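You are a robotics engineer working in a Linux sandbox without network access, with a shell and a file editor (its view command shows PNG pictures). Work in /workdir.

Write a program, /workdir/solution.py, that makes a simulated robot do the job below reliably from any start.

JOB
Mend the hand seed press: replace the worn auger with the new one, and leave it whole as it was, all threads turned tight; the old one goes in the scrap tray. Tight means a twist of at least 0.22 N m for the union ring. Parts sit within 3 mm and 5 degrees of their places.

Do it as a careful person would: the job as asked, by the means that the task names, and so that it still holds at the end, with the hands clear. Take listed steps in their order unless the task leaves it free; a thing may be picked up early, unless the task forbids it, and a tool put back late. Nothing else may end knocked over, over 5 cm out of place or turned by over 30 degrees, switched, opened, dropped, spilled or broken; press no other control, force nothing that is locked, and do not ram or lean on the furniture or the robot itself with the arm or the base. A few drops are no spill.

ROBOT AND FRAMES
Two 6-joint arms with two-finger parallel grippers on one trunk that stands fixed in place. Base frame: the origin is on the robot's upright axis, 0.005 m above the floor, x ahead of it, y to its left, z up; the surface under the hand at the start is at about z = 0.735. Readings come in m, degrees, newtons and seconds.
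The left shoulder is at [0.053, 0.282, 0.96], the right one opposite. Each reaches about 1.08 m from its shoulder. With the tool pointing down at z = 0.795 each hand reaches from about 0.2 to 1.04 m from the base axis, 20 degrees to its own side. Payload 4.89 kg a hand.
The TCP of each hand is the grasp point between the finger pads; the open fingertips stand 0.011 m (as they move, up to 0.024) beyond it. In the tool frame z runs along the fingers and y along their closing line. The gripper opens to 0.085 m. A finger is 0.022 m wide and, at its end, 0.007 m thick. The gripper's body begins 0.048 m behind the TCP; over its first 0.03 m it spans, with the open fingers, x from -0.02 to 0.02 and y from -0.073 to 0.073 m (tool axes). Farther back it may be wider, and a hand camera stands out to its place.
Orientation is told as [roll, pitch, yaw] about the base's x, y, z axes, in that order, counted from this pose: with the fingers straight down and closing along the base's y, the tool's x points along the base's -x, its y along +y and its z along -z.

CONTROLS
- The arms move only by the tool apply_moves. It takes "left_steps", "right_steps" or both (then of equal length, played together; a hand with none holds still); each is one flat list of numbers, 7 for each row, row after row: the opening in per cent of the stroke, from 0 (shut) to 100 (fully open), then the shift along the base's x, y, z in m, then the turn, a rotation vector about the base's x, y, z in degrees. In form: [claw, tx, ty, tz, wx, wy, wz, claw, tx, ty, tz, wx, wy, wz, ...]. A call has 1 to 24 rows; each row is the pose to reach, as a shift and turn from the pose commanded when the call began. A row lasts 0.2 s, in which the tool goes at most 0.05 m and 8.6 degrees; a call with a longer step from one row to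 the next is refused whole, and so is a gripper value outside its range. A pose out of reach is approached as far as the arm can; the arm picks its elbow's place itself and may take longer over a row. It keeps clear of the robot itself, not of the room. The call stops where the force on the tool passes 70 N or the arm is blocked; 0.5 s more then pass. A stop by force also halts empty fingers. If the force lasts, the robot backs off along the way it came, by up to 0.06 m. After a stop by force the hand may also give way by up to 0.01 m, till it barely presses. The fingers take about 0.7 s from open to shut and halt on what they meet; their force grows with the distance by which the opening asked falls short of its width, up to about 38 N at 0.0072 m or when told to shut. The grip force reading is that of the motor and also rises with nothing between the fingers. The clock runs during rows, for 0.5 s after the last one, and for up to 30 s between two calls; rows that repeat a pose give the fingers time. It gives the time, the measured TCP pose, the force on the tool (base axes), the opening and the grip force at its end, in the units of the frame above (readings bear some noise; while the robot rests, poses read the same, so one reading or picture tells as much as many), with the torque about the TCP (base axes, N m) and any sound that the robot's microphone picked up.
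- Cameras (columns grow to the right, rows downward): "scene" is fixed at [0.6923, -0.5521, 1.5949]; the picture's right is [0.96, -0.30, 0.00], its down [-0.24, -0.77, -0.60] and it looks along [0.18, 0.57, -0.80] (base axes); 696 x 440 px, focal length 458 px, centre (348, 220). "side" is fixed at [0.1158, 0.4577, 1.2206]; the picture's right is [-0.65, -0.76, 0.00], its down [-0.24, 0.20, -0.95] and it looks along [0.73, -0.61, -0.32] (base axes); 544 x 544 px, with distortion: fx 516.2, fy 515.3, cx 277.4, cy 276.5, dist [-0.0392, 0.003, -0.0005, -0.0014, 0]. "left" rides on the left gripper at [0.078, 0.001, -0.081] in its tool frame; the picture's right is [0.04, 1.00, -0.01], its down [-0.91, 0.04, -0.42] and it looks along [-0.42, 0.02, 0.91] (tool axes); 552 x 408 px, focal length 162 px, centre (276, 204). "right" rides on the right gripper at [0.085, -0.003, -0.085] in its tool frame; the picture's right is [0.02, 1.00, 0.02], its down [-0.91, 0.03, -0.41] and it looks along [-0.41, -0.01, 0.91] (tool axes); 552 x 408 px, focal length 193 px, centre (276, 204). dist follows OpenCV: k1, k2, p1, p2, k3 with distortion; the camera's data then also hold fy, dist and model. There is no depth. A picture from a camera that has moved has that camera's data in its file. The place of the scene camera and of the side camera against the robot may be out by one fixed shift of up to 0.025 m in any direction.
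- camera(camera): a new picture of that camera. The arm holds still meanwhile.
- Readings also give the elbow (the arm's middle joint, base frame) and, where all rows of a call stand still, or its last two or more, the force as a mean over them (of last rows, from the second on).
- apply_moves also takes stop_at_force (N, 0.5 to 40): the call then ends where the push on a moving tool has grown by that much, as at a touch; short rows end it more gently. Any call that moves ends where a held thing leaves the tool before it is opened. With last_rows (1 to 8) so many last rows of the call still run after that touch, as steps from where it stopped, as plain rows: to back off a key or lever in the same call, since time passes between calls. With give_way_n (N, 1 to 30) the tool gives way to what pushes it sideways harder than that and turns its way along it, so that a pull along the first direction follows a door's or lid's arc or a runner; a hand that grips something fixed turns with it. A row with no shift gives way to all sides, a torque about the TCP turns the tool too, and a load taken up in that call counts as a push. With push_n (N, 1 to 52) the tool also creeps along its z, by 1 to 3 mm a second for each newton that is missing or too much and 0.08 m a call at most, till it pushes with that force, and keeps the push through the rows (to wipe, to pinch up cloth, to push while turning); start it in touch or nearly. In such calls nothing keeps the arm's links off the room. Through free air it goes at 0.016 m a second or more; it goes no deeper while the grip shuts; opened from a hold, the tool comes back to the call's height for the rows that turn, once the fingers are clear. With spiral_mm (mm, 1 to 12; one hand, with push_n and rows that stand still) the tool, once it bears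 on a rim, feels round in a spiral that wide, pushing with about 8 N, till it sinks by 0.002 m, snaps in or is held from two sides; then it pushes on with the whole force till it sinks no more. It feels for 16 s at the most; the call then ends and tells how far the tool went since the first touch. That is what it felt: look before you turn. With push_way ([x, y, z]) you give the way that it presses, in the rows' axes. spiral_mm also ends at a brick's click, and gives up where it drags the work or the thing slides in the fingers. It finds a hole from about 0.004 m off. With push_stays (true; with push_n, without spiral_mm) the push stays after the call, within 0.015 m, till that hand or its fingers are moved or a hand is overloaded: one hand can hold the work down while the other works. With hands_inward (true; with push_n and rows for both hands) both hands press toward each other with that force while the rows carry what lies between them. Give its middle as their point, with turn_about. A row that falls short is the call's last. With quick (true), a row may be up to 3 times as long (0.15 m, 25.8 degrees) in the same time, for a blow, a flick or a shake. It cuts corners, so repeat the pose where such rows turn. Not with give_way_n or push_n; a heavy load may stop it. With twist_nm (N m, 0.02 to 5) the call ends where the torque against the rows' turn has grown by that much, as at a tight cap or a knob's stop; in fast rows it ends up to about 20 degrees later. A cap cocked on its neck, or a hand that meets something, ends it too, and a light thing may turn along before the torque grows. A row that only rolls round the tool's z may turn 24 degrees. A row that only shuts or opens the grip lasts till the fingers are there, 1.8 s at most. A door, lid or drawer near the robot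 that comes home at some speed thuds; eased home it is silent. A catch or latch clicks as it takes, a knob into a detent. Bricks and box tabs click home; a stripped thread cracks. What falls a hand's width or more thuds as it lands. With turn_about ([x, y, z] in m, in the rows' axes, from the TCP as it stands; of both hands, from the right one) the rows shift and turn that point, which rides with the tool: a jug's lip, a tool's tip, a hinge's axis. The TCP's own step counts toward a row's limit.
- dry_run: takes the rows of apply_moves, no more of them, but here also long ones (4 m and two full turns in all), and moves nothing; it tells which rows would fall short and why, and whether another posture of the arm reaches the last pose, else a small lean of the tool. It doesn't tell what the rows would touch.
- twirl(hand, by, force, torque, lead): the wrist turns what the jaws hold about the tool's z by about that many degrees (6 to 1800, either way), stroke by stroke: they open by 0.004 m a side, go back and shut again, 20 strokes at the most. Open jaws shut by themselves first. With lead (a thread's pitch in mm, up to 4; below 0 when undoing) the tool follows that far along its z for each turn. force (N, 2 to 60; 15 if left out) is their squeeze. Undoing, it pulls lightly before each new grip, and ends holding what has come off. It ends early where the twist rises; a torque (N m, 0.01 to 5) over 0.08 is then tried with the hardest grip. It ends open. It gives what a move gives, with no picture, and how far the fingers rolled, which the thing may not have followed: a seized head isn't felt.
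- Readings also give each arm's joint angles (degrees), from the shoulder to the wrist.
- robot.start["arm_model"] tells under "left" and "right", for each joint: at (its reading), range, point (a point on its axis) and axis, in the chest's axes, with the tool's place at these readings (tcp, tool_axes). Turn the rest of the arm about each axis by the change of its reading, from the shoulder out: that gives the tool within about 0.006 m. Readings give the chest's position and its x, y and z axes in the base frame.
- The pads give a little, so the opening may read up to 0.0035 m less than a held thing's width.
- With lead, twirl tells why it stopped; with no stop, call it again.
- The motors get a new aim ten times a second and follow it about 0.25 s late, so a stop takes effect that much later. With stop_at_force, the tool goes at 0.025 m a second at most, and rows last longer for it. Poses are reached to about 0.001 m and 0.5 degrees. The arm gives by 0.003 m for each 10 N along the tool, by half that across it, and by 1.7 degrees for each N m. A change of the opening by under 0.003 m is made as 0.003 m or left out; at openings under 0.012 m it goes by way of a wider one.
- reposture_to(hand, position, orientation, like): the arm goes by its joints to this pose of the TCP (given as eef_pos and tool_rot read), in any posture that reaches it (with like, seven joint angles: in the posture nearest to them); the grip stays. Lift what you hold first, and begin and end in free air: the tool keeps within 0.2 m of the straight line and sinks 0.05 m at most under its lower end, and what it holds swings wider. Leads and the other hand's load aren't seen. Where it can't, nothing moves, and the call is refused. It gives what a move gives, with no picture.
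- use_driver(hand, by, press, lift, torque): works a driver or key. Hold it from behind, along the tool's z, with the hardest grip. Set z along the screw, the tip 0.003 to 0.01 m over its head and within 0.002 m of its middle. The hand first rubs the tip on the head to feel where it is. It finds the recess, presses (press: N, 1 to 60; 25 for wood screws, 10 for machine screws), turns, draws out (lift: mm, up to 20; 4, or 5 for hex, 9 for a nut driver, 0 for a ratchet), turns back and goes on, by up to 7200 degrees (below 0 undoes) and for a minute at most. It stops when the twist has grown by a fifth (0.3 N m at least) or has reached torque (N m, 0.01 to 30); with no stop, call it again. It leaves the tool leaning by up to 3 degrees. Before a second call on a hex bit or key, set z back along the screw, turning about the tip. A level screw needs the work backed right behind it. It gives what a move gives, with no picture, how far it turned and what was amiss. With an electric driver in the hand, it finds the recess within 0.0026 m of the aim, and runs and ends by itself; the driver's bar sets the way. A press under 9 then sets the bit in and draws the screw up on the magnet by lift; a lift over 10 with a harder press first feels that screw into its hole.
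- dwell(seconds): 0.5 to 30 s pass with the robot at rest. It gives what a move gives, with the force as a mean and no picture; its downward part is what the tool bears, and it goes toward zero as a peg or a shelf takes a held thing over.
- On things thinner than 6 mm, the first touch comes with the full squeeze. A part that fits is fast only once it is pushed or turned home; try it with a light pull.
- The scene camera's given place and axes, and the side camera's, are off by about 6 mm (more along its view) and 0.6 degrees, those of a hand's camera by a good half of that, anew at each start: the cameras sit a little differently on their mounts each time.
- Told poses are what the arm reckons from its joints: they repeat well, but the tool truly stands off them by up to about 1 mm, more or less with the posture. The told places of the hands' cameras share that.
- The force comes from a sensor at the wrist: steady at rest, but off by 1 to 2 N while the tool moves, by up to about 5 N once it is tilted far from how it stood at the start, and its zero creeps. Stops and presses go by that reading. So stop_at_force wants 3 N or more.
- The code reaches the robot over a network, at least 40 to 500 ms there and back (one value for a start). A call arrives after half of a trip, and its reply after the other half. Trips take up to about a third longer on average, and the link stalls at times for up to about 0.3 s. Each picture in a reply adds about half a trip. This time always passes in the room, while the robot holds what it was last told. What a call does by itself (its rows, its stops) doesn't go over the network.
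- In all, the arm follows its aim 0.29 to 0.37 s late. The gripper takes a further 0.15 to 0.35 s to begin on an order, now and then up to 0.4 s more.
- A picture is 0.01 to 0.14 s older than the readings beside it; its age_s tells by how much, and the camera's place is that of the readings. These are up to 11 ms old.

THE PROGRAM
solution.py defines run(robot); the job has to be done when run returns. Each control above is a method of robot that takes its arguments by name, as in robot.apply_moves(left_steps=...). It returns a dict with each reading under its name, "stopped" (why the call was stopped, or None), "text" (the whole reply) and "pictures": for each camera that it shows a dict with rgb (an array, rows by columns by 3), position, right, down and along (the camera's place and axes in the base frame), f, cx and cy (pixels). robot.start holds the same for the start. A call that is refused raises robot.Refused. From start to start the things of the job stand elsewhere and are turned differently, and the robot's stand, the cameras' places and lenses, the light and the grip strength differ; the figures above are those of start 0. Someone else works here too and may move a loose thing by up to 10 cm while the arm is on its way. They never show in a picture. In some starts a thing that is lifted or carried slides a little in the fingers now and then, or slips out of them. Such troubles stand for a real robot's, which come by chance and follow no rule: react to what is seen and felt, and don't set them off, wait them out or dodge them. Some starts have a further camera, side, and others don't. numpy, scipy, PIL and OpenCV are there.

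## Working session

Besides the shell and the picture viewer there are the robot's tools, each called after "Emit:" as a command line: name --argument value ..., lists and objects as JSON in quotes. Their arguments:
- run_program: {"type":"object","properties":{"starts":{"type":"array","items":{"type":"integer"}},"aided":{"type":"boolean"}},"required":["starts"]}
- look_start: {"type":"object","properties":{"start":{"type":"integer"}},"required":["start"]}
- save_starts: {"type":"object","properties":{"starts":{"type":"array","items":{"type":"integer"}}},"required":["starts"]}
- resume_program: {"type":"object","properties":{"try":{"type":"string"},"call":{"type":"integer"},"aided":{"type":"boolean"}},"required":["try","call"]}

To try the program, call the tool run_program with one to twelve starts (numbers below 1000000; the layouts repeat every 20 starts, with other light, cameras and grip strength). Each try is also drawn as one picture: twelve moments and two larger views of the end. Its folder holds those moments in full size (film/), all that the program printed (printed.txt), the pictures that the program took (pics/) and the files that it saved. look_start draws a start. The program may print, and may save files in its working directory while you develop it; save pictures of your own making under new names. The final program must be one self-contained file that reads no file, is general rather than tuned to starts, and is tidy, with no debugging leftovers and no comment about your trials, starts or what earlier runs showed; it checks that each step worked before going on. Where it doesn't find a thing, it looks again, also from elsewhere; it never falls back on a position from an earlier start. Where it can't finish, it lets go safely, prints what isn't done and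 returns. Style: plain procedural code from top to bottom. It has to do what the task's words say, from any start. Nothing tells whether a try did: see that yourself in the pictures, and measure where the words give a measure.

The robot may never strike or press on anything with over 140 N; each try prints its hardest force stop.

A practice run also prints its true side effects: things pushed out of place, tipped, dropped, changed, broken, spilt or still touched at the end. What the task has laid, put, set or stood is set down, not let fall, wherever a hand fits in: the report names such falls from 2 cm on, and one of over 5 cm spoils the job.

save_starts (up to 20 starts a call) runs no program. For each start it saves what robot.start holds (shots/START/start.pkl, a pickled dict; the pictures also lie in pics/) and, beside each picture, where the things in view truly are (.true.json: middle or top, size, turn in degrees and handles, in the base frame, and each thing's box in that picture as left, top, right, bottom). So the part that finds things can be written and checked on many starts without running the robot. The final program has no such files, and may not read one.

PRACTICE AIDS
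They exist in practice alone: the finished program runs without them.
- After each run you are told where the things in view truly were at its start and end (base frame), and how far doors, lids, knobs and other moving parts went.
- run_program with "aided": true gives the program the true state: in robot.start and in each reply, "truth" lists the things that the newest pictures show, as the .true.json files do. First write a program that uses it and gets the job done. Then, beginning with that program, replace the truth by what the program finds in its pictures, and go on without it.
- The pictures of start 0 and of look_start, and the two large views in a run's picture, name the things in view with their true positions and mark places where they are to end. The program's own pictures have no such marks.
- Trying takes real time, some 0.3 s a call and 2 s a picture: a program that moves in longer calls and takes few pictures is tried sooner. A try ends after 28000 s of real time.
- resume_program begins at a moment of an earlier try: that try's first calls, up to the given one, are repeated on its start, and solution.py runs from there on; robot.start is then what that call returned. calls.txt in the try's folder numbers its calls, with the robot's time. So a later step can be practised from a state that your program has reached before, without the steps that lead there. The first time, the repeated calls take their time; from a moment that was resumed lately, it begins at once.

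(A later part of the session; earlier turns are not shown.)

```bash
cd /workdir && cat dev/p3_job.py | head -420
```

```text
# ---------------------------------------------------------------- taking and setting down

def grip_poses(part, hold, swings):
    """Poses that hold the part as given, swung round its axis by each of the angles."""
    foot, axis = held_rod(*hold)
    across = unit(np.cross(part.axis, [1, 0, 0] if part.axis[2] > 0.7 else -UP))
    first = Rotation.align_vectors([part.axis, across], [axis, [0, 1, 0]])[0]
    turns = Rotation.from_rotvec(np.outer(swings, part.axis), degrees=True) * first
    angles = (turns * Rotation.from_matrix(FINGERS_DOWN)).as_euler("ZXY", degrees=True) * [1, 1, -1]
    return np.column_stack([part.foot - turns.apply(foot), angles])


def plan_grip(job, hand, part):
    """The hold, the swing round the part's axis and the opening to take it with; None if there is no room."""
    height, angle, depth = part.hold
    angles, swings, opening = [angle], np.arange(-179.9, 180, 5), part.width + 0.034
    if part.axis[2] < 0.7:
        height, depth = height + 0.008 * (0, 1, 2, 0.5)[part.misses % 4], 0.029 - part.width / 2
        angles, opening = [50, 65, 90], part.width + 0.02
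    elif part is job.barrel and on_press(job, part):
        swings = job.slots + np.arange(-180, 180, 30)  # with the pads square on two slots it doesn't roll
    holds = np.array([[height, way * angle, depth] for angle in angles for way in (1, -1)])
    poses = np.vstack([grip_poses(part, hold, swings) for hold in holds])
    holds, swings = np.repeat(holds, len(swings), axis=0), np.tile(swings, len(holds))
    ignore = [part.name, "bench"] + ["press"] * int(on_press(job, part))
    margins = np.min([room(job, hand, some, ignore, opening)
                      for some in (poses, backed_off(poses), shifted(poses, 0.13 * UP))], axis=0)
    costs = abs(poses[:, 3] - natural_yaw(hand, part.foot)) + 6 * abs(poses[:, 4]) + 0.9 * abs(holds[:, 1] - 50)
    best = choose(np.where(abs(poses[:, 4]) < 32, margins, -1), costs + 500 * (abs(holds[:, 1]) > 80))
    return None if best is None else (holds[best], swings[best], opening)


def look_over(job, hand, point, height=0.28):
    """Three views from above of the bench round the point."""
    yaw, tilt = natural_yaw(hand, point), job.load[hand].hold[1] / 2 if job.load[hand] else 5
    poses = np.array([[point[0] + ahead * height, point[1] + aside * height, job.bench + height, yaw, 0, tilt + more]
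                      for ahead, aside, more in ((0, -0.4, 0), (-0.3, 0, 15), (0, 0.4, 0))])
    for _ in range(15):
        tight = room(job, hand, poses, opening=job.opening[hand], load=job.load[hand]) < 0.025
        poses[tight] = drawn_in(job, hand, poses[tight], 0.1)
    views = look_from(job, hand, poses)
    if not views:
        raise Trouble(f"the {hand} hand has no room to look round")
    return views


def look_round(job, hand, part):
    """Near views of a standing part from both sides, then from where the hand would come for it."""
    plan, poses = plan_grip(job, hand, part), []
    for side in (-1, 1, 0) if plan else ():
        near = backed_off(grip_poses(part, plan[0], plan[1] + side * np.array([40, 30, 20])), 0.09)
        options = np.vstack([near, shifted(near, 0.06 * UP)])
        best = choose(room(job, hand, options, opening=STROKE), np.arange(len(options)))
        poses += [] if best is None else [options[best]]
    return look_from(job, hand, poses)


def look_closely(job, hand, part):
    """Fit the part to near views. Returns them, or None if they don't show it."""
    views = look_round(job, hand, part) if part.axis[2] > 0.7 else look_over(job, hand, middle_of(part), 0.11)
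    return views if len(views) > 1 and refine_part(job, part, views, 0.018) else None


def locate(job, hand, part):
    """Find the part where it was last seen, else in ever wider circles. Returns near views of it."""
    job.opening[hand] = STROKE
    views = None if part.misses % 2 else look_closely(job, hand, part)
    last, above, passed = (part.foot, part.axis), [], []
    middle = middle_of(part) if part.lost_at is None else part.lost_at
    for shift, reach in (((0, 0), 0.15), ((-0.1, 0), 0.25), ((0, 0.2), 0.35), ((0, -0.2), 0.45)):
        if views:
            break
        part.lost_at = middle
        above += look_over(job, hand, middle + [*shift, 0])
        spot_part(job, part, above, middle, reach, passed=passed)
        views = look_closely(job, hand, part)
        passed += points_along(part)
    if not views:
        note_place(job, part, *last)
        part.misses += 1
        raise Trouble(f"the {hand} hand cannot find the {part.name} within its reach")
    part.lost_at = None
    return views


def free_hand(job, part):
    """The hand that holds the part, else the empty hand that is better placed to take it."""
    holding = [hand for hand in SIDE if job.load[hand] and job.load[hand].part is part]
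    empty = [hand for hand in SIDE if not job.load[hand]]
    if not holding and not empty:
        holding = [part.hand]
        set_aside(job, part.hand)
    liked = part.hand if part.misses % 3 < 2 else other_hand(part.hand)
    hand = holding[0] if holding else liked if liked in empty else empty[0]
    park(job, other_hand(hand))
    return hand


def grip(job, hand, part, views):
    """Shut the fingers on the part that the views show. Returns what was amiss, or None."""
    plan = plan_grip(job, hand, part)
    if plan is None:
        return "is out of reach"
    hold, swing, opening = plan
    pose = grip_poses(part, hold, [swing])[0]
    travel(job, hand, backed_off(pose))
    set_jaws(job, hand, opening)
    if feel(job, hand, (pose - job.aim[hand])[:3], 6, 0.005):
        move(job, hand, backed_off(job.aim[hand], 0.001))
        if part.axis[2] > 0.7 or hold_at(job.aim[hand], part)[2] > 0.024:
            return "has something in its way"
    elif part.axis[2] > 0.7:
        if not refine_part(job, part, views + 2 * [snap(job, hand)], 0.003):
            return "has been moved"
        move(job, hand, grip_poses(part, hold, [swing])[0])
    set_jaws(job, hand, 0)
    return "is not between the fingers" if abs(gap_of(job, hand) - part.width) > 0.004 else None


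def take(job, part):
    """Have the part in a hand, lifted clear of where it was. Returns the hand."""
    hand = free_hand(job, part)
    if job.load[hand]:
        return hand
    amiss = grip(job, hand, part, locate(job, hand, part))
    if amiss:
        part.misses += 1
        raise Trouble(f"the {part.name} {amiss}")
    start = job.aim[hand]
    job.load[hand] = SimpleNamespace(part=part, hold=hold_at(measured(job, hand), part), yaw=start[3])
    if on_press(job, part):
        job.axis[hand] = np.append(load_foot(job, hand)[:2], job.bench)
    if feel(job, hand, 0.09 * (part.axis if part.axis[2] > 0.7 else UP), 18, 0.005):
        if job.aim[hand][2] < start[2] + 0.08:
            feel(job, hand, (start - job.aim[hand])[:3], 25)
            job.load[hand] = None
            raise Trouble(f"the {part.name} is stuck")
    move(job, hand, shifted(job.aim[hand], (0.08 if part is job.barrel else 0.04) * UP), 0.015)
    del job.obstacles[part.name]
    part.misses = 0
    check_hold(job, hand, [snap(job, hand)])
    if part is not job.worn and abs(job.load[hand].hold[1]) > 78:
        set_aside(job, hand)
        raise Trouble(f"the {part.name} needs another grip to be held upright")
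    return hand


def release(job, hand):
    """Open the fingers, note where the load now is and draw the hand away."""
    load, pose = job.load[hand], measured(job, hand)
    foot, axis = held_rod(*load.hold)
    job.load[hand] = None
    note_place(job, load.part, pose[:3] + axes_of(pose) @ foot, axes_of(pose) @ axis)
    standing = load.part.axis[2] > 0.7
    set_jaws(job, hand, load.part.width + (0.03 if standing else 0.012))
    move(job, hand, backed_off(job.aim[hand]) if standing else shifted(job.aim[hand], 0.09 * UP), 0.015)


def lying_pose(load, point, yaw, lean=0.0):
    """The pose in which the load lies level with its middle on the point."""
    foot, axis = held_rod(*load.hold)
    return pose_at(point + load.part.girth / 2 * UP, foot + axis * load.part.length / 2,
                   wrap(yaw), load.hold[1] - 90 * np.sign(load.hold[1]), lean)


def standing_pose(load, point, yaw):
    """The pose in which the load stands upright with its foot on the point."""
    return pose_at(point, held_rod(*load.hold)[0], yaw, load.hold[1])


def set_down(job, hand, pose):
    """From above the pose, lower the load until it is borne, and let go."""
    move(job, hand, shifted(pose, 0.06 * UP), 0.015)
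    if not feel(job, hand, -0.07 * UP, 6) or job.aim[hand][2] > pose[2] + 0.018:
        raise Trouble(f"the {job.load[hand].part.name} does not come to rest where it should")
    release(job, hand)


def set_aside(job, hand):
    """Put the load on a free spot of the bench near the press: the barrel standing, an auger lying."""
    load = job.load[hand]
    options = list(product((-0.16, -0.1, 0), np.arange(-0.4, 0.41, 0.05), (-90, -45, 0, 45, 90)))
    place = standing_pose if load.part is job.barrel else lying_pose
    poses = np.array([place(load, job.press + [ahead, aside, 0], yaw) for ahead, aside, yaw in options])
    sunk = SimpleNamespace(**{**vars(job), "bench": job.bench - 1})
    margins = np.minimum(room(sunk, hand, poses, load=load), room(job, hand, shifted(poses, 0.12 * UP), load=load))
    best = choose(margins, [abs(aside) + ahead - abs(yaw) / 200 for ahead, aside, yaw in options], 0.07)
    if best is None:
        raise Trouble(f"there is no room to put the {load.part.name} down")
    travel(job, hand, shifted(poses[best], 0.12 * UP))
    set_down(job, hand, poses[best])


def load_foot(job, hand):
    pose = measured(job, hand)
    return pose[:3] + axes_of(pose) @ held_rod(*job.load[hand].hold)[0]


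def foot_height(job, hand):
    return load_foot(job, hand)[2] - job.bench


def press_pose(job, hand, height, yaw):
    """The pose in which the load stands on the press's axis with its foot at this height."""
    return standing_pose(job.load[hand], job.axis[hand] + height * UP, yaw)


def hover_over_press(job, hand, top, yaw):
    """Bring the load upright over the press's top, and see there how it sits in the fingers."""
    views = []
    for rise, swing in ((0.08, 12), (0.06, 0)):
        travel(job, hand, press_pose(job, hand, top + rise, yaw - swing * np.sign(yaw)))
        views.append(snap(job, hand))
    check_hold(job, hand, views)


def lower_onto_press(job, hand, top, yaw, slack):
    """Lower the load to within the slack of its seat, feeling round wherever it lands on a rim."""
    load = job.load[hand]
    move(job, hand, press_pose(job, hand, top + 0.03, yaw), 0.015)
    for _ in range(3):
        feel(job, hand, (load.part.seat - 0.012 - foot_height(job, hand)) * UP, 8)
        if foot_height(job, hand) < load.part.seat + slack:
            return True
        play(job, hand, [job.aim[hand]] * 2, push_n=10, push_way=[0, 0, -1], spiral_mm=7)
    return foot_height(job, hand) < load.part.seat + slack


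# ---------------------------------------------------------------- turning the union ring

def ring_pose(job, hand, yaw, undone):
    """The grip on the ring when that has been turned so far up its thread."""
    height = (RING_HEIGHT + THREAD_PITCH * max(undone, 0) / 360) * job.scale
    return pose_at(job.axis[hand] + (height + 0.005) * UP, [0, 0, 0.008], yaw, 51)


def swing_round_ring(job, hand, yaw):
    """Swing the open jaws to the yaw. Returns what the wrist's torque sensor reads there unloaded."""
    set_jaws(job, hand, RING_WIDTH * job.scale + 0.018)
    resync(job, hand)
    yaws = np.linspace(job.aim[hand][3], yaw, 2 + int(abs(yaw - job.aim[hand][3]) / 7.5))
    play(job, hand, [ring_pose(job, hand, at, job.undone) for at in [*yaws[1:], yaw]])
    resync(job, hand)
    move(job, hand, ring_pose(job, hand, yaw, job.undone))
    return job.reading[hand + "_wrist_torque"][2]


def grip_ring(job, hand):
    """Shut the jaws on the ring. Where it draws the hand aside, the press's axis is put right."""
    set_jaws(job, hand, 0)
    if abs(gap_of(job, hand) - RING_WIDTH * job.scale) > 0.006:
        raise Trouble("the union ring is not between the fingers")
    across = heading(job.aim[hand][3] + 90)
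    job.axis[hand] = job.axis[hand] + 0.6 * across * (across @ (measured(job, hand) - job.aim[hand])[:3])


def turn_ring(job, hand, yaw, pace, **limits):
    """Turn the gripped ring until the hand is at the yaw, following the thread's lead."""
    start = job.aim[hand][3]
    yaws = np.linspace(start, yaw, 2 + int(abs(yaw - start) / pace))[1:]
    stopped = play(job, hand, [ring_pose(job, hand, at, job.undone + at - start) for at in yaws], **limits)
    job.undone += job.aim[hand][3] - start
    return stopped


def go_to_ring(job):
    """Bring a hand's open jaws round the ring. Returns the hand, its range of yaws and a view."""
    sweeps = {}
    for hand in ("right", "left"):
        park(job, other_hand(hand))
        sweeps[hand] = free_sweep(job, hand, lambda yaw: ring_pose(job, hand, yaw, 0))
        if np.ptp(sweeps[hand]) >= 45:
            break
    hand = max(sweeps, key=lambda name: np.ptp(sweeps[name]))
    low, high = sweeps[hand]
    if high - low < 20:
        raise Trouble("there is no room to turn the union ring")
    park(job, other_hand(hand))
    pose = ring_pose(job, hand, (low + high) / 2, job.undone)
    job.opening[hand] = STROKE
    travel(job, hand, backed_off(pose))
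    view = snap(job, hand)
    if feel(job, hand, (pose - job.aim[hand])[:3], 8, 0.005):
        raise Trouble("the hand met something on its way to the union ring")
    return hand, low, high, view


def leave_ring(job, hand, yaw):
    swing_round_ring(job, hand, yaw)
    move(job, hand, backed_off(job.aim[hand]), 0.02)


def wind_up_ring(job, hand, low, high):
    """Wind the ring on in small steps. Returns whether it stands the full twist without turning.

    The pads bear most where they climb the ring's corners, so the steps span a whole facet.
    """
    yaws = np.arange(high, max(low, high - 36), -1.5)
    unloaded = [swing_round_ring(job, hand, yaw) for yaw in (yaws[-1], high)]
    grip_ring(job, hand)
    twists = [0.0]
    for yaw in yaws[1:]:
        turn_ring(job, hand, yaw, 0.6)
        twists.append(job.reading[hand + "_wrist_torque"][2] - np.interp(yaw, (yaws[-1], high), unloaded))
        if min(twists[-2:]) > RING_TWIST:
            return True
    return False


# ---------------------------------------------------------------- the steps of the job

def survey(job):
    """Look over the bench with both hands and find the press, the tray and the new auger."""
    aside = 0.06 * len(job.survey) / 8 * (-1) ** (len(job.survey) // 8)
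    for hand, side in SIDE.items():
        park(job, other_hand(hand))
        job.survey += look_from(job, hand, [
            [x, side * y + 0.03 + aside, job.bench + height, side * yaw, 0, tilt] for x, y, height, yaw, tilt
            in ((0.68, 0.2, 0.33, 30, 5), (0.66, 0.16, 0.28, -50, 35), (0.7, 0, 0.33, -30, 0), (0.6, -0.1, 0.3, 10, 25))])
    calibrate(job, job.survey[-16:])
    views = job.survey[-8:]
    find_press(job, views)
    find_leaflet(job, views)
    if not find_tray(job, views):
        raise Trouble("the scrap tray is not in sight")
    describe_parts(job)
    if spot_part(job, job.new, views, job.press, 0.38, lying=len(job.survey) > 8) < 0.36:
        raise Trouble("the new auger is not in sight")


def describe_parts(job):
    """Sizes of the loose parts, how each is held (as for held_rod) and by which hand for choice."""
    def part(name, outline, sizes, hold, hand):
        length, width, girth, seat, stand = job.scale * np.array(sizes)
        made = SimpleNamespace(name=name, outline=outline, length=length, width=width, girth=girth, seat=seat,
                               stand=stand, hold=hold, hand=hand, lost_at=None, misses=0)
        note_place(job, made, job.press + seat * UP, UP)
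        return made

    auger = AUGER_LENGTH, AUGER_WIDTH, AUGER_WIDTH, AUGER_SEAT, HOLDER_BOARD
    over_neck = (NECK_TOP - AUGER_SEAT) * job.scale + 0.026
    job.new = part("new auger", AUGER_OUTLINE, auger, (over_neck, 50, 0.006), "left")
    job.worn = part("worn auger", AUGER_OUTLINE, auger, (over_neck - 0.003, 55, 0.011), "right")
    job.barrel = part("barrel", BARREL_OUTLINE, (BARREL_LENGTH, BARREL_WIDTH, RING_WIDTH, NECK_TOP, 0),
                      (0.05 * job.scale, 50, 0.004), "right")


def undo_ring(job):
    """Turn the ring stroke by stroke until a light pull lifts it."""
    hand, low, high, view = go_to_ring(job)
    if job.slots is None:
        job.slots = read_slots(job, view)[1]
    for _ in range(int(2200 / (high - low))):
        swing_round_ring(job, hand, low)
        grip_ring(job, hand)
        turn_ring(job, hand, high, 7.5)
        pose, before = job.aim[hand], measured(job, hand)[2]
        move(job, hand, shifted(pose, 0.004 * UP), 0.002)
        lifted = measured(job, hand)[2] - before
        move(job, hand, pose, 0.002)
        if lifted > 0.0028:
            return leave_ring(job, hand, (low + high) / 2)
    raise Trouble("the union ring does not come off its thread")


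def lift_barrel(job):
    """Lift the barrel, and the loose ring with it, off the press."""
    try:
        take(job, job.barrel)
    except Trouble:
        if job.barrel.lost_at is None and job.obstacles.get("barrel") == []:
            job.done.discard(undo_ring)
        raise
    set_press_top(job, AUGER_SEAT + AUGER_LENGTH)


def tray_pose(job, hand):
    """A pose that lays the hand's load along the scrap tray, or None if that is out of reach."""
    options = list(product((0, 180), (0, -12, 12, -24, 24), (0, -8, 8)))
    poses = np.array([lying_pose(job.load[hand], job.tray.centre, job.tray.yaw + flip + skew, lean)
                      for flip, skew, lean in options])
    margins = np.minimum(room(job, hand, shifted(poses, 0.005 * UP), ["bench"], 0.035),
                         room(job, hand, shifted(poses, 0.1 * UP)))
    costs = [abs(skew) + 4 * abs(lean) for _, skew, lean in options] + 0.3 * abs(poses[:, 3] - job.aim[hand][3])
    best = choose(margins, costs, 0.008)
    return None if best is None else poses[best]


def check_tray(job, hand, views):
    """Make sure of the tray's place, looking round if the views don't show it."""
    if not find_tray(job, views) and not find_tray(job, look_over(job, hand, job.tray.centre)):
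        raise Trouble("the scrap tray cannot be found")


def remove_worn_auger(job):
    """Take the worn auger and lay it in the scrap tray, or aside if this hand can't reach that."""
    hand = take(job, job.worn)
    if fit_new_auger not in job.done:
        set_press_top(job, NECK_TOP)
    for _ in range(4):
        pose, centre, hold = tray_pose(job, hand), job.tray.centre, job.load[hand].hold
        if pose is None:
            return set_aside(job, hand)
        above = shifted(pose, 0.1 * UP)
        beside = shifted(above, 0.06 * UP - 0.1 * heading(natural_yaw(hand, centre)))
        views = look_from(job, hand, [beside])
        travel(job, hand, above)
        views.append(snap(job, hand))
        check_hold(job, hand, views)
        check_tray(job, hand, views)
        if np.linalg.norm(job.tray.centre - centre) < 0.012 and all(abs(job.load[hand].hold - hold) < [0.008, 3, 1]):
            return set_down(job, hand, pose)
    raise Trouble("the worn auger cannot be brought over the scrap tray")


def fit_new_auger(job):
    """Stand the new auger in the press and turn it under a push until its square tang drops home."""
    hand = take(job, job.new)
    set_press_top(job, NECK_TOP)
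```

```bash
cd /workdir && cat dev/p3_job.py | tail -n +421
```

```text
    seat, top = job.new.seat, NECK_TOP * job.scale

    def turned(angles):
        return [press_pose(job, hand, foot_height(job, hand), job.aim[hand][3] + angle) for angle in angles]

    low, high = free_sweep(job, hand, lambda yaw: press_pose(job, hand, seat, yaw))
    hover_over_press(job, hand, top, low)
    if not lower_onto_press(job, hand, top, low, 0.02):
        raise Trouble("the new auger does not go into the press")
    home = max(seat + 0.0045, min(seat + 0.009, foot_height(job, hand) - 0.006))
    while foot_height(job, hand) > home and job.aim[hand][3] < high - 12:
        if play(job, hand, turned(range(2, 17, 2)), push_n=7, push_way=[0, 0, -1]):
            break
    feel(job, hand, -0.012 * UP, 8)
    seated = foot_height(job, hand) < home
    if seated:
        # The tang has six degrees of play to either side: run it to one end and back to the middle.
        play(job, hand, turned([-3, -6, -9, -12, -15, -15, -15, -12, -10, -8.5, -8.5]))
    release(job, hand)
    set_press_top(job, AUGER_SEAT + AUGER_LENGTH + 0.011 * (not seated))
    if not seated:
        raise Trouble("the new auger's tang has not dropped into its socket")


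def square_barrel(job, hand):
    """Turn the barrel on the press until its slots are as they were. Returns how far it stands too high."""
    height, yaw = foot_height(job, hand), job.aim[hand][3]
    for _ in range(3):
        set_jaws(job, hand, job.barrel.width + 0.03)
        rise, slots = read_slots(job, snap(job, hand))
        error = wrap(12 * (slots - job.slots)) / 12
        if abs(error) < 3 or rise > SEAT_SLACK:
            break
        move(job, hand, press_pose(job, hand, height, yaw + error))
        set_jaws(job, hand, 0)
        move(job, hand, press_pose(job, hand, height, yaw), turn=3, twist_nm=0.4)
    return rise


def refit_barrel(job):
    """Lower the barrel over the auger, turned as it was."""
    hand = take(job, job.barrel)
    top = (AUGER_SEAT + AUGER_LENGTH) * job.scale
    set_press_top(job, AUGER_SEAT + AUGER_LENGTH)
    yaws = job.slots + np.arange(-150, 180, 30)
    poses = [press_pose(job, hand, job.barrel.seat, yaw) for yaw in yaws]
    best = choose(room(job, hand, poses, ["press"]), abs(yaws - job.load[hand].yaw))
    if best is None:
        raise Trouble("there is no room to put the barrel back")
    hover_over_press(job, hand, top, yaws[best])
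    if not lower_onto_press(job, hand, top, yaws[best], 0.004):
        raise Trouble("the barrel does not go down over the auger")
    rise = square_barrel(job, hand)
    release(job, hand)
    set_press_top(job, NECK_TOP + BARREL_LENGTH)
    if rise > SEAT_SLACK:
        job.done -= {lift_barrel, fit_new_auger}
        raise Trouble("the barrel does not sit down on the press")


def tighten_ring(job):
    """Run the ring down until it stands the full twist, and see that all sits as low as before."""
    hand, low, high, _ = go_to_ring(job)
    tight, free_at = False, job.undone
    while not tight and job.undone > -700:
        swing_round_ring(job, hand, high)
        grip_ring(job, hand)
        # Short runs keep the drift of the torque sensor well under the stop.
        stopped = any(turn_ring(job, hand, yaw, 4, twist_nm=0.4) for yaw in np.linspace(high, low, 5)[1:])
        tight = (stopped or job.undone < 0) and wind_up_ring(job, hand, low, min(high, (low + high) / 2 + 18))
    job.undone = 0
    leave_ring(job, hand, (low + high) / 2)
    view = snap(job, hand)
    ring, barrel = ring_rise(job, view), read_slots(job, view)[0]
    if not tight or max(ring, barrel) > SEAT_SLACK:
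        job.undone = np.clip(ring / THREAD_PITCH * 360, 0, free_at)
        job.done -= {undo_ring, lift_barrel, refit_barrel}
        raise Trouble("the union ring does not close the press")


def check_scrap(job):
    """See that the worn auger lies in the scrap tray, and put it there if it doesn't."""
    hand = free_hand(job, job.worn)
    if not job.load[hand]:
        check_tray(job, hand, locate(job, hand, job.worn))
        if in_tray(job, job.worn):
            return
    remove_worn_auger(job)
    raise Trouble("the worn auger was not yet in the scrap tray")


def find_lost_parts(job):
    """See where whatever slipped from the fingers has come to rest, before a hand can run into it."""
    for part in (job.barrel, job.worn, job.new):
        if part and part.lost_at is not None:
            locate(job, free_hand(job, part), part)
            if on_press(job, part):
                set_press_top(job, (part.seat + part.length) / job.scale + 0.01)
            if on_press(job, part) and part is job.barrel:
                job.done.discard(lift_barrel)


def stand_clear(job):
    """Put down whatever is still held and take both hands away from the work."""
    for hand in sorted(SIDE, key=lambda name: abs(job.aim[name][1])):
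        for _ in range(3):
            try:
                if job.load[hand]:
                    set_aside(job, hand)
                park(job, hand)
                break
            except (Trouble, job.robot.Refused) as trouble:
                recover(job, trouble)


def recover(job, trouble):
    print("Trouble:", trouble)
    for hand in SIDE:
        try:
            withdraw(job, hand)
        except (Trouble, job.robot.Refused) as further:
            print("Trouble:", further)


def new_job(robot):
    job = SimpleNamespace(
        robot=robot, reading=dict(robot.start), bench=0.735, survey=[], obstacles={}, done=set(), undone=0,
        leaflet=None, tray=None, slots=None, new=None, worn=None, barrel=None, load=dict.fromkeys(SIDE),
        opening=dict.fromkeys(SIDE, STROKE), mount=dict.fromkeys(SIDE, np.zeros(6)))
    job.aim = {hand: measured(job, hand) for hand in SIDE}
    return job


def run(robot):
    job = new_job(robot)
    steps = {survey: "find the things on the bench", undo_ring: "undo the union ring",
             lift_barrel: "lift off the barrel", remove_worn_auger: "take out the worn auger",
             fit_new_auger: "fit the new auger", refit_barrel: "put the barrel back",
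             tighten_ring: "tighten the union ring", check_scrap: "leave the worn auger in the scrap tray"}
    failures = dict.fromkeys(steps, 0)
    while len(job.done) < len(steps) and max(failures.values()) < 6:
        step = next(step for step in steps if step not in job.done)
        try:
            find_lost_parts(job)
            step(job)
            job.done.add(step)
        except (Trouble, robot.Refused) as trouble:
            failures[step] += 1
            recover(job, trouble)
    stand_clear(job)
    undone = [what for step, what in steps.items() if step not in job.done]
    print("Not done: " + "; ".join(undone) if undone else "The press is mended.")
```

```bash
cd /workdir && cat dev/p2a_view.py dev/p2b_match.py
```

```text
# ---------------------------------------------------------------- pictures

def project(view, points):
    """Pixel (column, row) of each point; far outside the picture if it lies behind the camera."""
    local = (points - view.origin) @ view.axes
    pixels = view.f * local[..., :2] / np.maximum(local[..., 2:], 1e-3) + view.centre
    return np.where(local[..., 2:] > 1e-3, pixels, -1e4).clip(-1e4, 1e4)


def on_level(view, pixels, height):
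    """Where the rays of the pixels meet a level plane."""
    flat = (pixels - view.centre) / view.f
    rays = np.concatenate([flat, np.ones_like(flat[..., :1])], axis=-1) @ view.axes.T
    return view.origin + rays * (height - view.origin[2]) / rays[..., 2:]


def sample(image, pixels):
    """The image at a two-dimensional array of pixels, zero outside it."""
    return cv2.remap(image, pixels.astype(np.float32), None, cv2.INTER_LINEAR)


def level_grid(low, high, step, height):
    xs, ys = np.arange(low[0], high[0], step), np.arange(low[1], high[1], step)
    return np.stack(np.broadcast_arrays(xs[:, None], ys[None, :], height), axis=-1)


def set_mount(view, mount):
    """Correct the view's told camera by a shift and a turn (radians), both in its own axes."""
    view.origin = view.told_origin + view.told_axes @ mount[:3]
    view.axes = view.told_axes @ Rotation.from_rotvec(mount[3:]).as_matrix()


def past_fingers(view, gap):
    """Mask of the pixels that the gripper does not hide."""
    half, tip = gap / 2, 0.025 - 0.012 * (gap / STROKE) ** 2
    solids = [list(product((-0.036, 0.036), (-0.034, 0.034), (-0.09, -0.06)))]
    for side in (1, -1):
        solids.append(list(product((-0.012, 0.012), side * np.array([half, half + 0.01]), (tip - 0.04, tip))))
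        solids.append([*product((-0.015, 0.015), side * np.array([half, half + 0.017]), [tip - 0.036]),
                       *product((-0.021, 0.021), side * np.array([half, half + 0.034]), [tip - 0.053]),
                       *product((-0.021, 0.021), side * np.array([half * 0.5, 0.077]), [-0.085])])
    mask = np.ones(view.rgb.shape[:2], np.float32)
    for corners in solids:
        pixels = project(view, view.pose[:3] + np.array(corners) @ axes_of(view.pose).T)
        cv2.fillConvexPoly(mask, cv2.convexHull(pixels.round().astype(np.int32)), 0)
    return cv2.erode(mask, np.ones((5, 5)), borderValue=0)


def edge_field(shade):
    """Each pixel's edge as a vector at twice the gradient's angle, with the contrast evened out."""
    shade = cv2.GaussianBlur(2 * shade - shade.mean(axis=2, keepdims=True), (0, 0), 0.7)
    down, right = np.gradient(shade, axis=(0, 1))
    field = np.dstack([(right ** 2 - down ** 2).mean(axis=2), (2 * right * down).mean(axis=2)])
    energy = (right ** 2 + down ** 2).mean(axis=2)
    usual = cv2.GaussianBlur(energy, (0, 0), 3) + 9 * np.median(energy)
    return field / np.sqrt(energy * usual + 1e-12)[..., None]


def make_view(job, hand, picture):
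    view = SimpleNamespace(
        hand=hand, pose=measured(job, hand), rgb=np.ascontiguousarray(picture["rgb"][..., :3]),
        f=picture["f"], centre=np.array([picture["cx"], picture["cy"]]) - 0.5,
        told_origin=np.array(picture["position"], float),
        told_axes=np.array([picture["right"], picture["down"], picture["along"]], float).T)
    set_mount(view, job.mount[hand])
    view.clear = past_fingers(view, gap_of(job, hand))
    shade = np.log(view.rgb.astype(np.float32) + 20)
    view.grey, view.edges = shade.mean(axis=2), edge_field(shade) * view.clear[..., None]
    return view


def snap(job, hand):
    return make_view(job, hand, job.robot.camera(camera=hand)["pictures"][hand])


def look_from(job, hand, poses):
    """Views from those of the poses that the hand has room for."""
    views = []
    for pose in np.array(poses, float):
        if room(job, hand, pose, load=job.load[hand])[0] > 0.005:
            travel(job, hand, pose)
            views.append(snap(job, hand))
    return views


def grain_on_bench(job, view, grid):
    """The view laid flat on the bench with its contrast evened out, and where it is sharp."""
    pixels = project(view, grid)
    grey = np.log(sample(view.rgb, pixels).astype(np.float32).mean(axis=2) + 10)
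    detail = cv2.GaussianBlur(grey, (0, 0), 1) - cv2.GaussianBlur(grey, (0, 0), 6)
    detail /= np.sqrt(cv2.GaussianBlur(detail ** 2, (0, 0), 8)) + 0.005
    steep = unit(view.origin - grid)[..., 2] > 0.55
    sharp = cv2.erode(((sample(view.clear, pixels) > 0.9) & steep).astype(np.uint8), np.ones((25, 25)))
    return np.clip(128 + 50 * detail, 0, 255).astype(np.uint8), sharp


def match_grain(job, views):
    """Pixels in each pair of views that show the same spot of the bench."""
    step = 0.0015
    grid = level_grid((0.35, -0.55), (1.1, 0.6), step, job.bench)
    flats = [grain_on_bench(job, view, grid) for view in views]
    matches = []
    for (one, (image, sharp)), (two, (other, other_sharp)) in combinations(zip(views, flats), 2):
        spots = cv2.goodFeaturesToTrack(image, 150, 0.02, 14, mask=sharp & other_sharp, blockSize=15)
        if spots is None:
            continue
        found = cv2.calcOpticalFlowPyrLK(image, other, spots, None, winSize=(25, 25), maxLevel=2)[0]
        pairs = np.array([(a, b) for a, b in zip(spots[:, 0], found[:, 0]) if cv2.matchTemplate(
            cv2.getRectSubPix(image, (25, 25), a.tolist()), cv2.getRectSubPix(other, (25, 25), b.tolist()),
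            cv2.TM_CCOEFF_NORMED)[0, 0] > 0.75 and np.linalg.norm(a - b) < 25])
        if len(pairs) >= 5:
            points = grid[0, 0] + step * np.dstack([pairs[..., 1], pairs[..., 0], 0 * pairs[..., 0]])
            matches.append((one, project(one, points[:, 0]), two, project(two, points[:, 1])))
    return matches


def calibrate(job, views):
    """Find the bench's height and how the hand cameras sit from the grain seen in the views."""
    spread = np.tile([0.003] * 3 + [0.005] * 3, 2)

    def adopt(values):
        job.mount = dict(zip(SIDE, (values[:12] * spread).reshape(2, 6)))
        job.bench = values[12] / 100
        for view in views:
            set_mount(view, job.mount[view.hand])

    def misfit(values, matches):
        adopt(values)
        errors = np.concatenate([on_level(one, first, job.bench) - on_level(two, second, job.bench)
                                 for one, first, two, second in matches])[:, :2] / 0.001
        errors /= (1 + np.sum(errors ** 2, axis=1, keepdims=True) / 2) ** 0.45
        return np.concatenate([errors.ravel() * np.sqrt(12 * len(views) / len(errors)), values[:12]])

    values = np.append(np.concatenate(list(job.mount.values())) / spread, 100 * job.bench)
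    for _ in range(2):
        matches = match_grain(job, views)
        if not matches:
            raise Trouble("the bench cannot be made out")
        values = least_squares(misfit, values, args=(matches,), max_nfev=25).x
        adopt(values)


# ---------------------------------------------------------------- matching outlines

def pieces(start, end, count):
    points = np.linspace(start, end, count + 1)
    return np.stack([points[:-1], points[1:]], axis=1)


def round_outline(flanks, rims):
    """Short edges of a turned part, their ends as (height, radius, quarter turns from the viewer).

    A flank is (height, radius, height, radius); a rim is (height, radius, from, to quarter turns).
    """
    edges = []
    for side in (1, -1):
        edges += [pieces((low, near, side), (high, far, side), 1 + int((high - low) / 0.005))
                  for low, near, high, far in flanks]
        edges += [pieces((height, radius, side * first), (height, radius, side * last),
                         2 + int(radius * (last - first) / 0.004)) for height, radius, first, last in rims]
    return np.concatenate(edges)


AUGER_OUTLINE = round_outline(
    [(0, 0.0055, 0.01, 0.0055), (0.011, 0.011, 0.02, 0.011), (0.022, 0.0085, 0.122, 0.0085),
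     (0.124, 0.008, 0.134, 0.004)],
    [(0, 0.0055, 0, 1), (0.011, 0.011, 0, 1), (0.02, 0.011, 0, 1), (0.134, 0.004, 0, 2)])
BARREL_OUTLINE = round_outline(
    [(-0.0115, 0.0283, 0.009, 0.0283), (0.02, 0.0165, 0.094, 0.0165), (0.097, 0.0065, 0.105, 0.0065)],
    [(-0.0115, 0.0283, 0, 1), (0.0095, 0.028, 0, 1.4), (0.095, 0.016, 1, 2), (0.105, 0.0065, 1, 2)])
CREST_TURN = pieces((-0.3 * FLIGHT_PITCH, 0.0107, -1.2), (0.3 * FLIGHT_PITCH, 0.0107, 1.2), 8)
CRESTS = np.array([np.concatenate([CREST_TURN + [0.113 - FLIGHT_PITCH * (turn + phase), 0, 0] for turn in range(6)])
                   for phase in np.arange(8) / 8])
SQUARE = np.concatenate([pieces(start, end, 9) for start, end in (
    ((-0.42, -0.5), (0.42, -0.5)), ((-0.42, 0.5), (0.42, 0.5)),
    ((-0.5, -0.4), (-0.5, 0.4)), ((0.5, -0.4), (0.5, 0.4)))])


def on_rods(view, feet, axes, scales, marks):
    """Pixels of marks (height, radius, quarter turns from the viewer) on each of many rods."""
    beside = np.cross(axes, view.origin - feet)
    distance = np.linalg.norm(beside, axis=1, keepdims=True) + 1e-9
    beside = beside / distance
    height, radius, quarters = marks.reshape(-1, 3).T
    height, radius = height * np.reshape(scales, (-1, 1)), radius * np.reshape(scales, (-1, 1))
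    angle = quarters * np.pi / 2
    angle = angle - np.sin(angle) * np.minimum(radius / distance, 1)
    local = np.stack(np.broadcast_arrays(height, radius * np.cos(angle), radius * np.sin(angle)), axis=-1)
    frames = np.stack(np.broadcast_arrays(axes, np.cross(beside, axes), beside), axis=1)
    return project(view, feet[:, None] + local @ frames).reshape(len(feet), *marks.shape[:-1], 2)


def on_rectangles(view, centres, height, yaws, sizes):
    """Pixels of the short edges of many level rectangles."""
    sides = np.stack([heading(yaws), heading(yaws + 90)], axis=1) * sizes[:, :, None]
    middles = np.column_stack([centres, np.broadcast_to(height, len(centres))])
    return project(view, middles[:, None, None] + SQUARE @ sides[:, None])


def edge_match(view, ends):
    """How well the view's edges run along each set of short edges, and the share of them in sight."""
    middle, way = ends.mean(axis=2), ends[:, :, 1] - ends[:, :, 0]
    field = sample(view.ridges, middle)
    right, down = way[..., 0], way[..., 1]
    match = (field[..., 0] * (down ** 2 - right ** 2) - field[..., 1] * 2 * right * down)
    return np.array([(match / (right ** 2 + down ** 2 + 0.3)).mean(axis=1), field[..., 2].mean(axis=1)])


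def crest_match(view, feet, axes, scales, hidden):
    """How well the view's edges run along an auger's flight, at whichever spin fits best."""
    ends = on_rods(view, feet, axes, scales, CRESTS[:, CRESTS[0, :, 0, 0] > hidden + 0.006])
    return edge_match(view, np.concatenate(ends))[0].reshape(len(feet), -1).max(axis=1)


def flight_match(view, feet, axes, scales):
    """How clearly each rod shows the stripes of an auger's flight, from 0 to 1."""
    heights = 0.04 + FLIGHT_PITCH * np.arange(24) / 4
    marks = np.array([[(height, 0.008, quarters) for height in heights] for quarters in (-0.35, 0.35)])
    pixels = on_rods(view, feet, axes, scales, marks).reshape(len(feet), -1, 2)
    grey = sample(view.grey, pixels).reshape(len(feet), 2, 6, 4)
    clear = sample(view.clear, pixels).reshape(grey.shape).min(axis=3) > 0.99
    waves = (grey @ np.array([1, 1j, -1, -1j])) * clear
    return abs((waves / (abs(waves) + 0.25)).mean(axis=2)).mean(axis=1)


def best_match(views, match, guesses, freedom, blurs, distance):
    """Climb from the best guesses through ever sharper edges. Returns the winner and its score.

    match(view, guesses) gives edge_match's pair. freedom is the change in each number of a
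    guess that moves its outline by about a metre, or zero where it is fixed. blurs are in
    metres at about this distance from the cameras.
    """
    def score(trials):
        batches = np.array_split(trials, 1 + len(trials) // 3000)
        total, seen = np.hstack([sum(match(view, batch) for view in views) for batch in batches])
        return total / np.maximum(seen, 0.7 * len(views))

    random = np.random.default_rng(0)
    guesses = np.atleast_2d(np.array(guesses, float))
    for stage, blur in enumerate(blurs):
        for view in views:
            width = max(0.6, blur * view.f / distance)
            ridges = cv2.GaussianBlur(view.edges, (0, 0), width) - cv2.GaussianBlur(view.edges, (0, 0), 3 * width + 2)
            view.ridges = np.dstack([ridges, view.clear])
        guesses = guesses[np.argsort(-score(guesses))[:4 ** (len(blurs) - stage)]]
        for step in blur * np.geomspace(1, 0.35 if stage + 1 < len(blurs) else 0.1, 4 + 3 * stage):
            changes = random.normal(size=(len(guesses), max(16, 200 // len(guesses)), len(freedom)))
            changes[:, 0] = 0
            trials = guesses[:, None] + changes * step * np.array(freedom)
            scores = score(trials.reshape(-1, len(freedom))).reshape(len(guesses), -1)
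            guesses = trials[np.arange(len(guesses)), scores.argmax(axis=1)]
    return guesses[scores.max(axis=1).argmax()], scores.max()


def spread_out(*ranges):
    return np.stack(np.meshgrid(*ranges, indexing="ij"), axis=-1).reshape(-1, len(ranges))


def around(point, reach, step):
    return [middle + np.arange(-reach, reach + step / 2, step) for middle in point[:2]]
```

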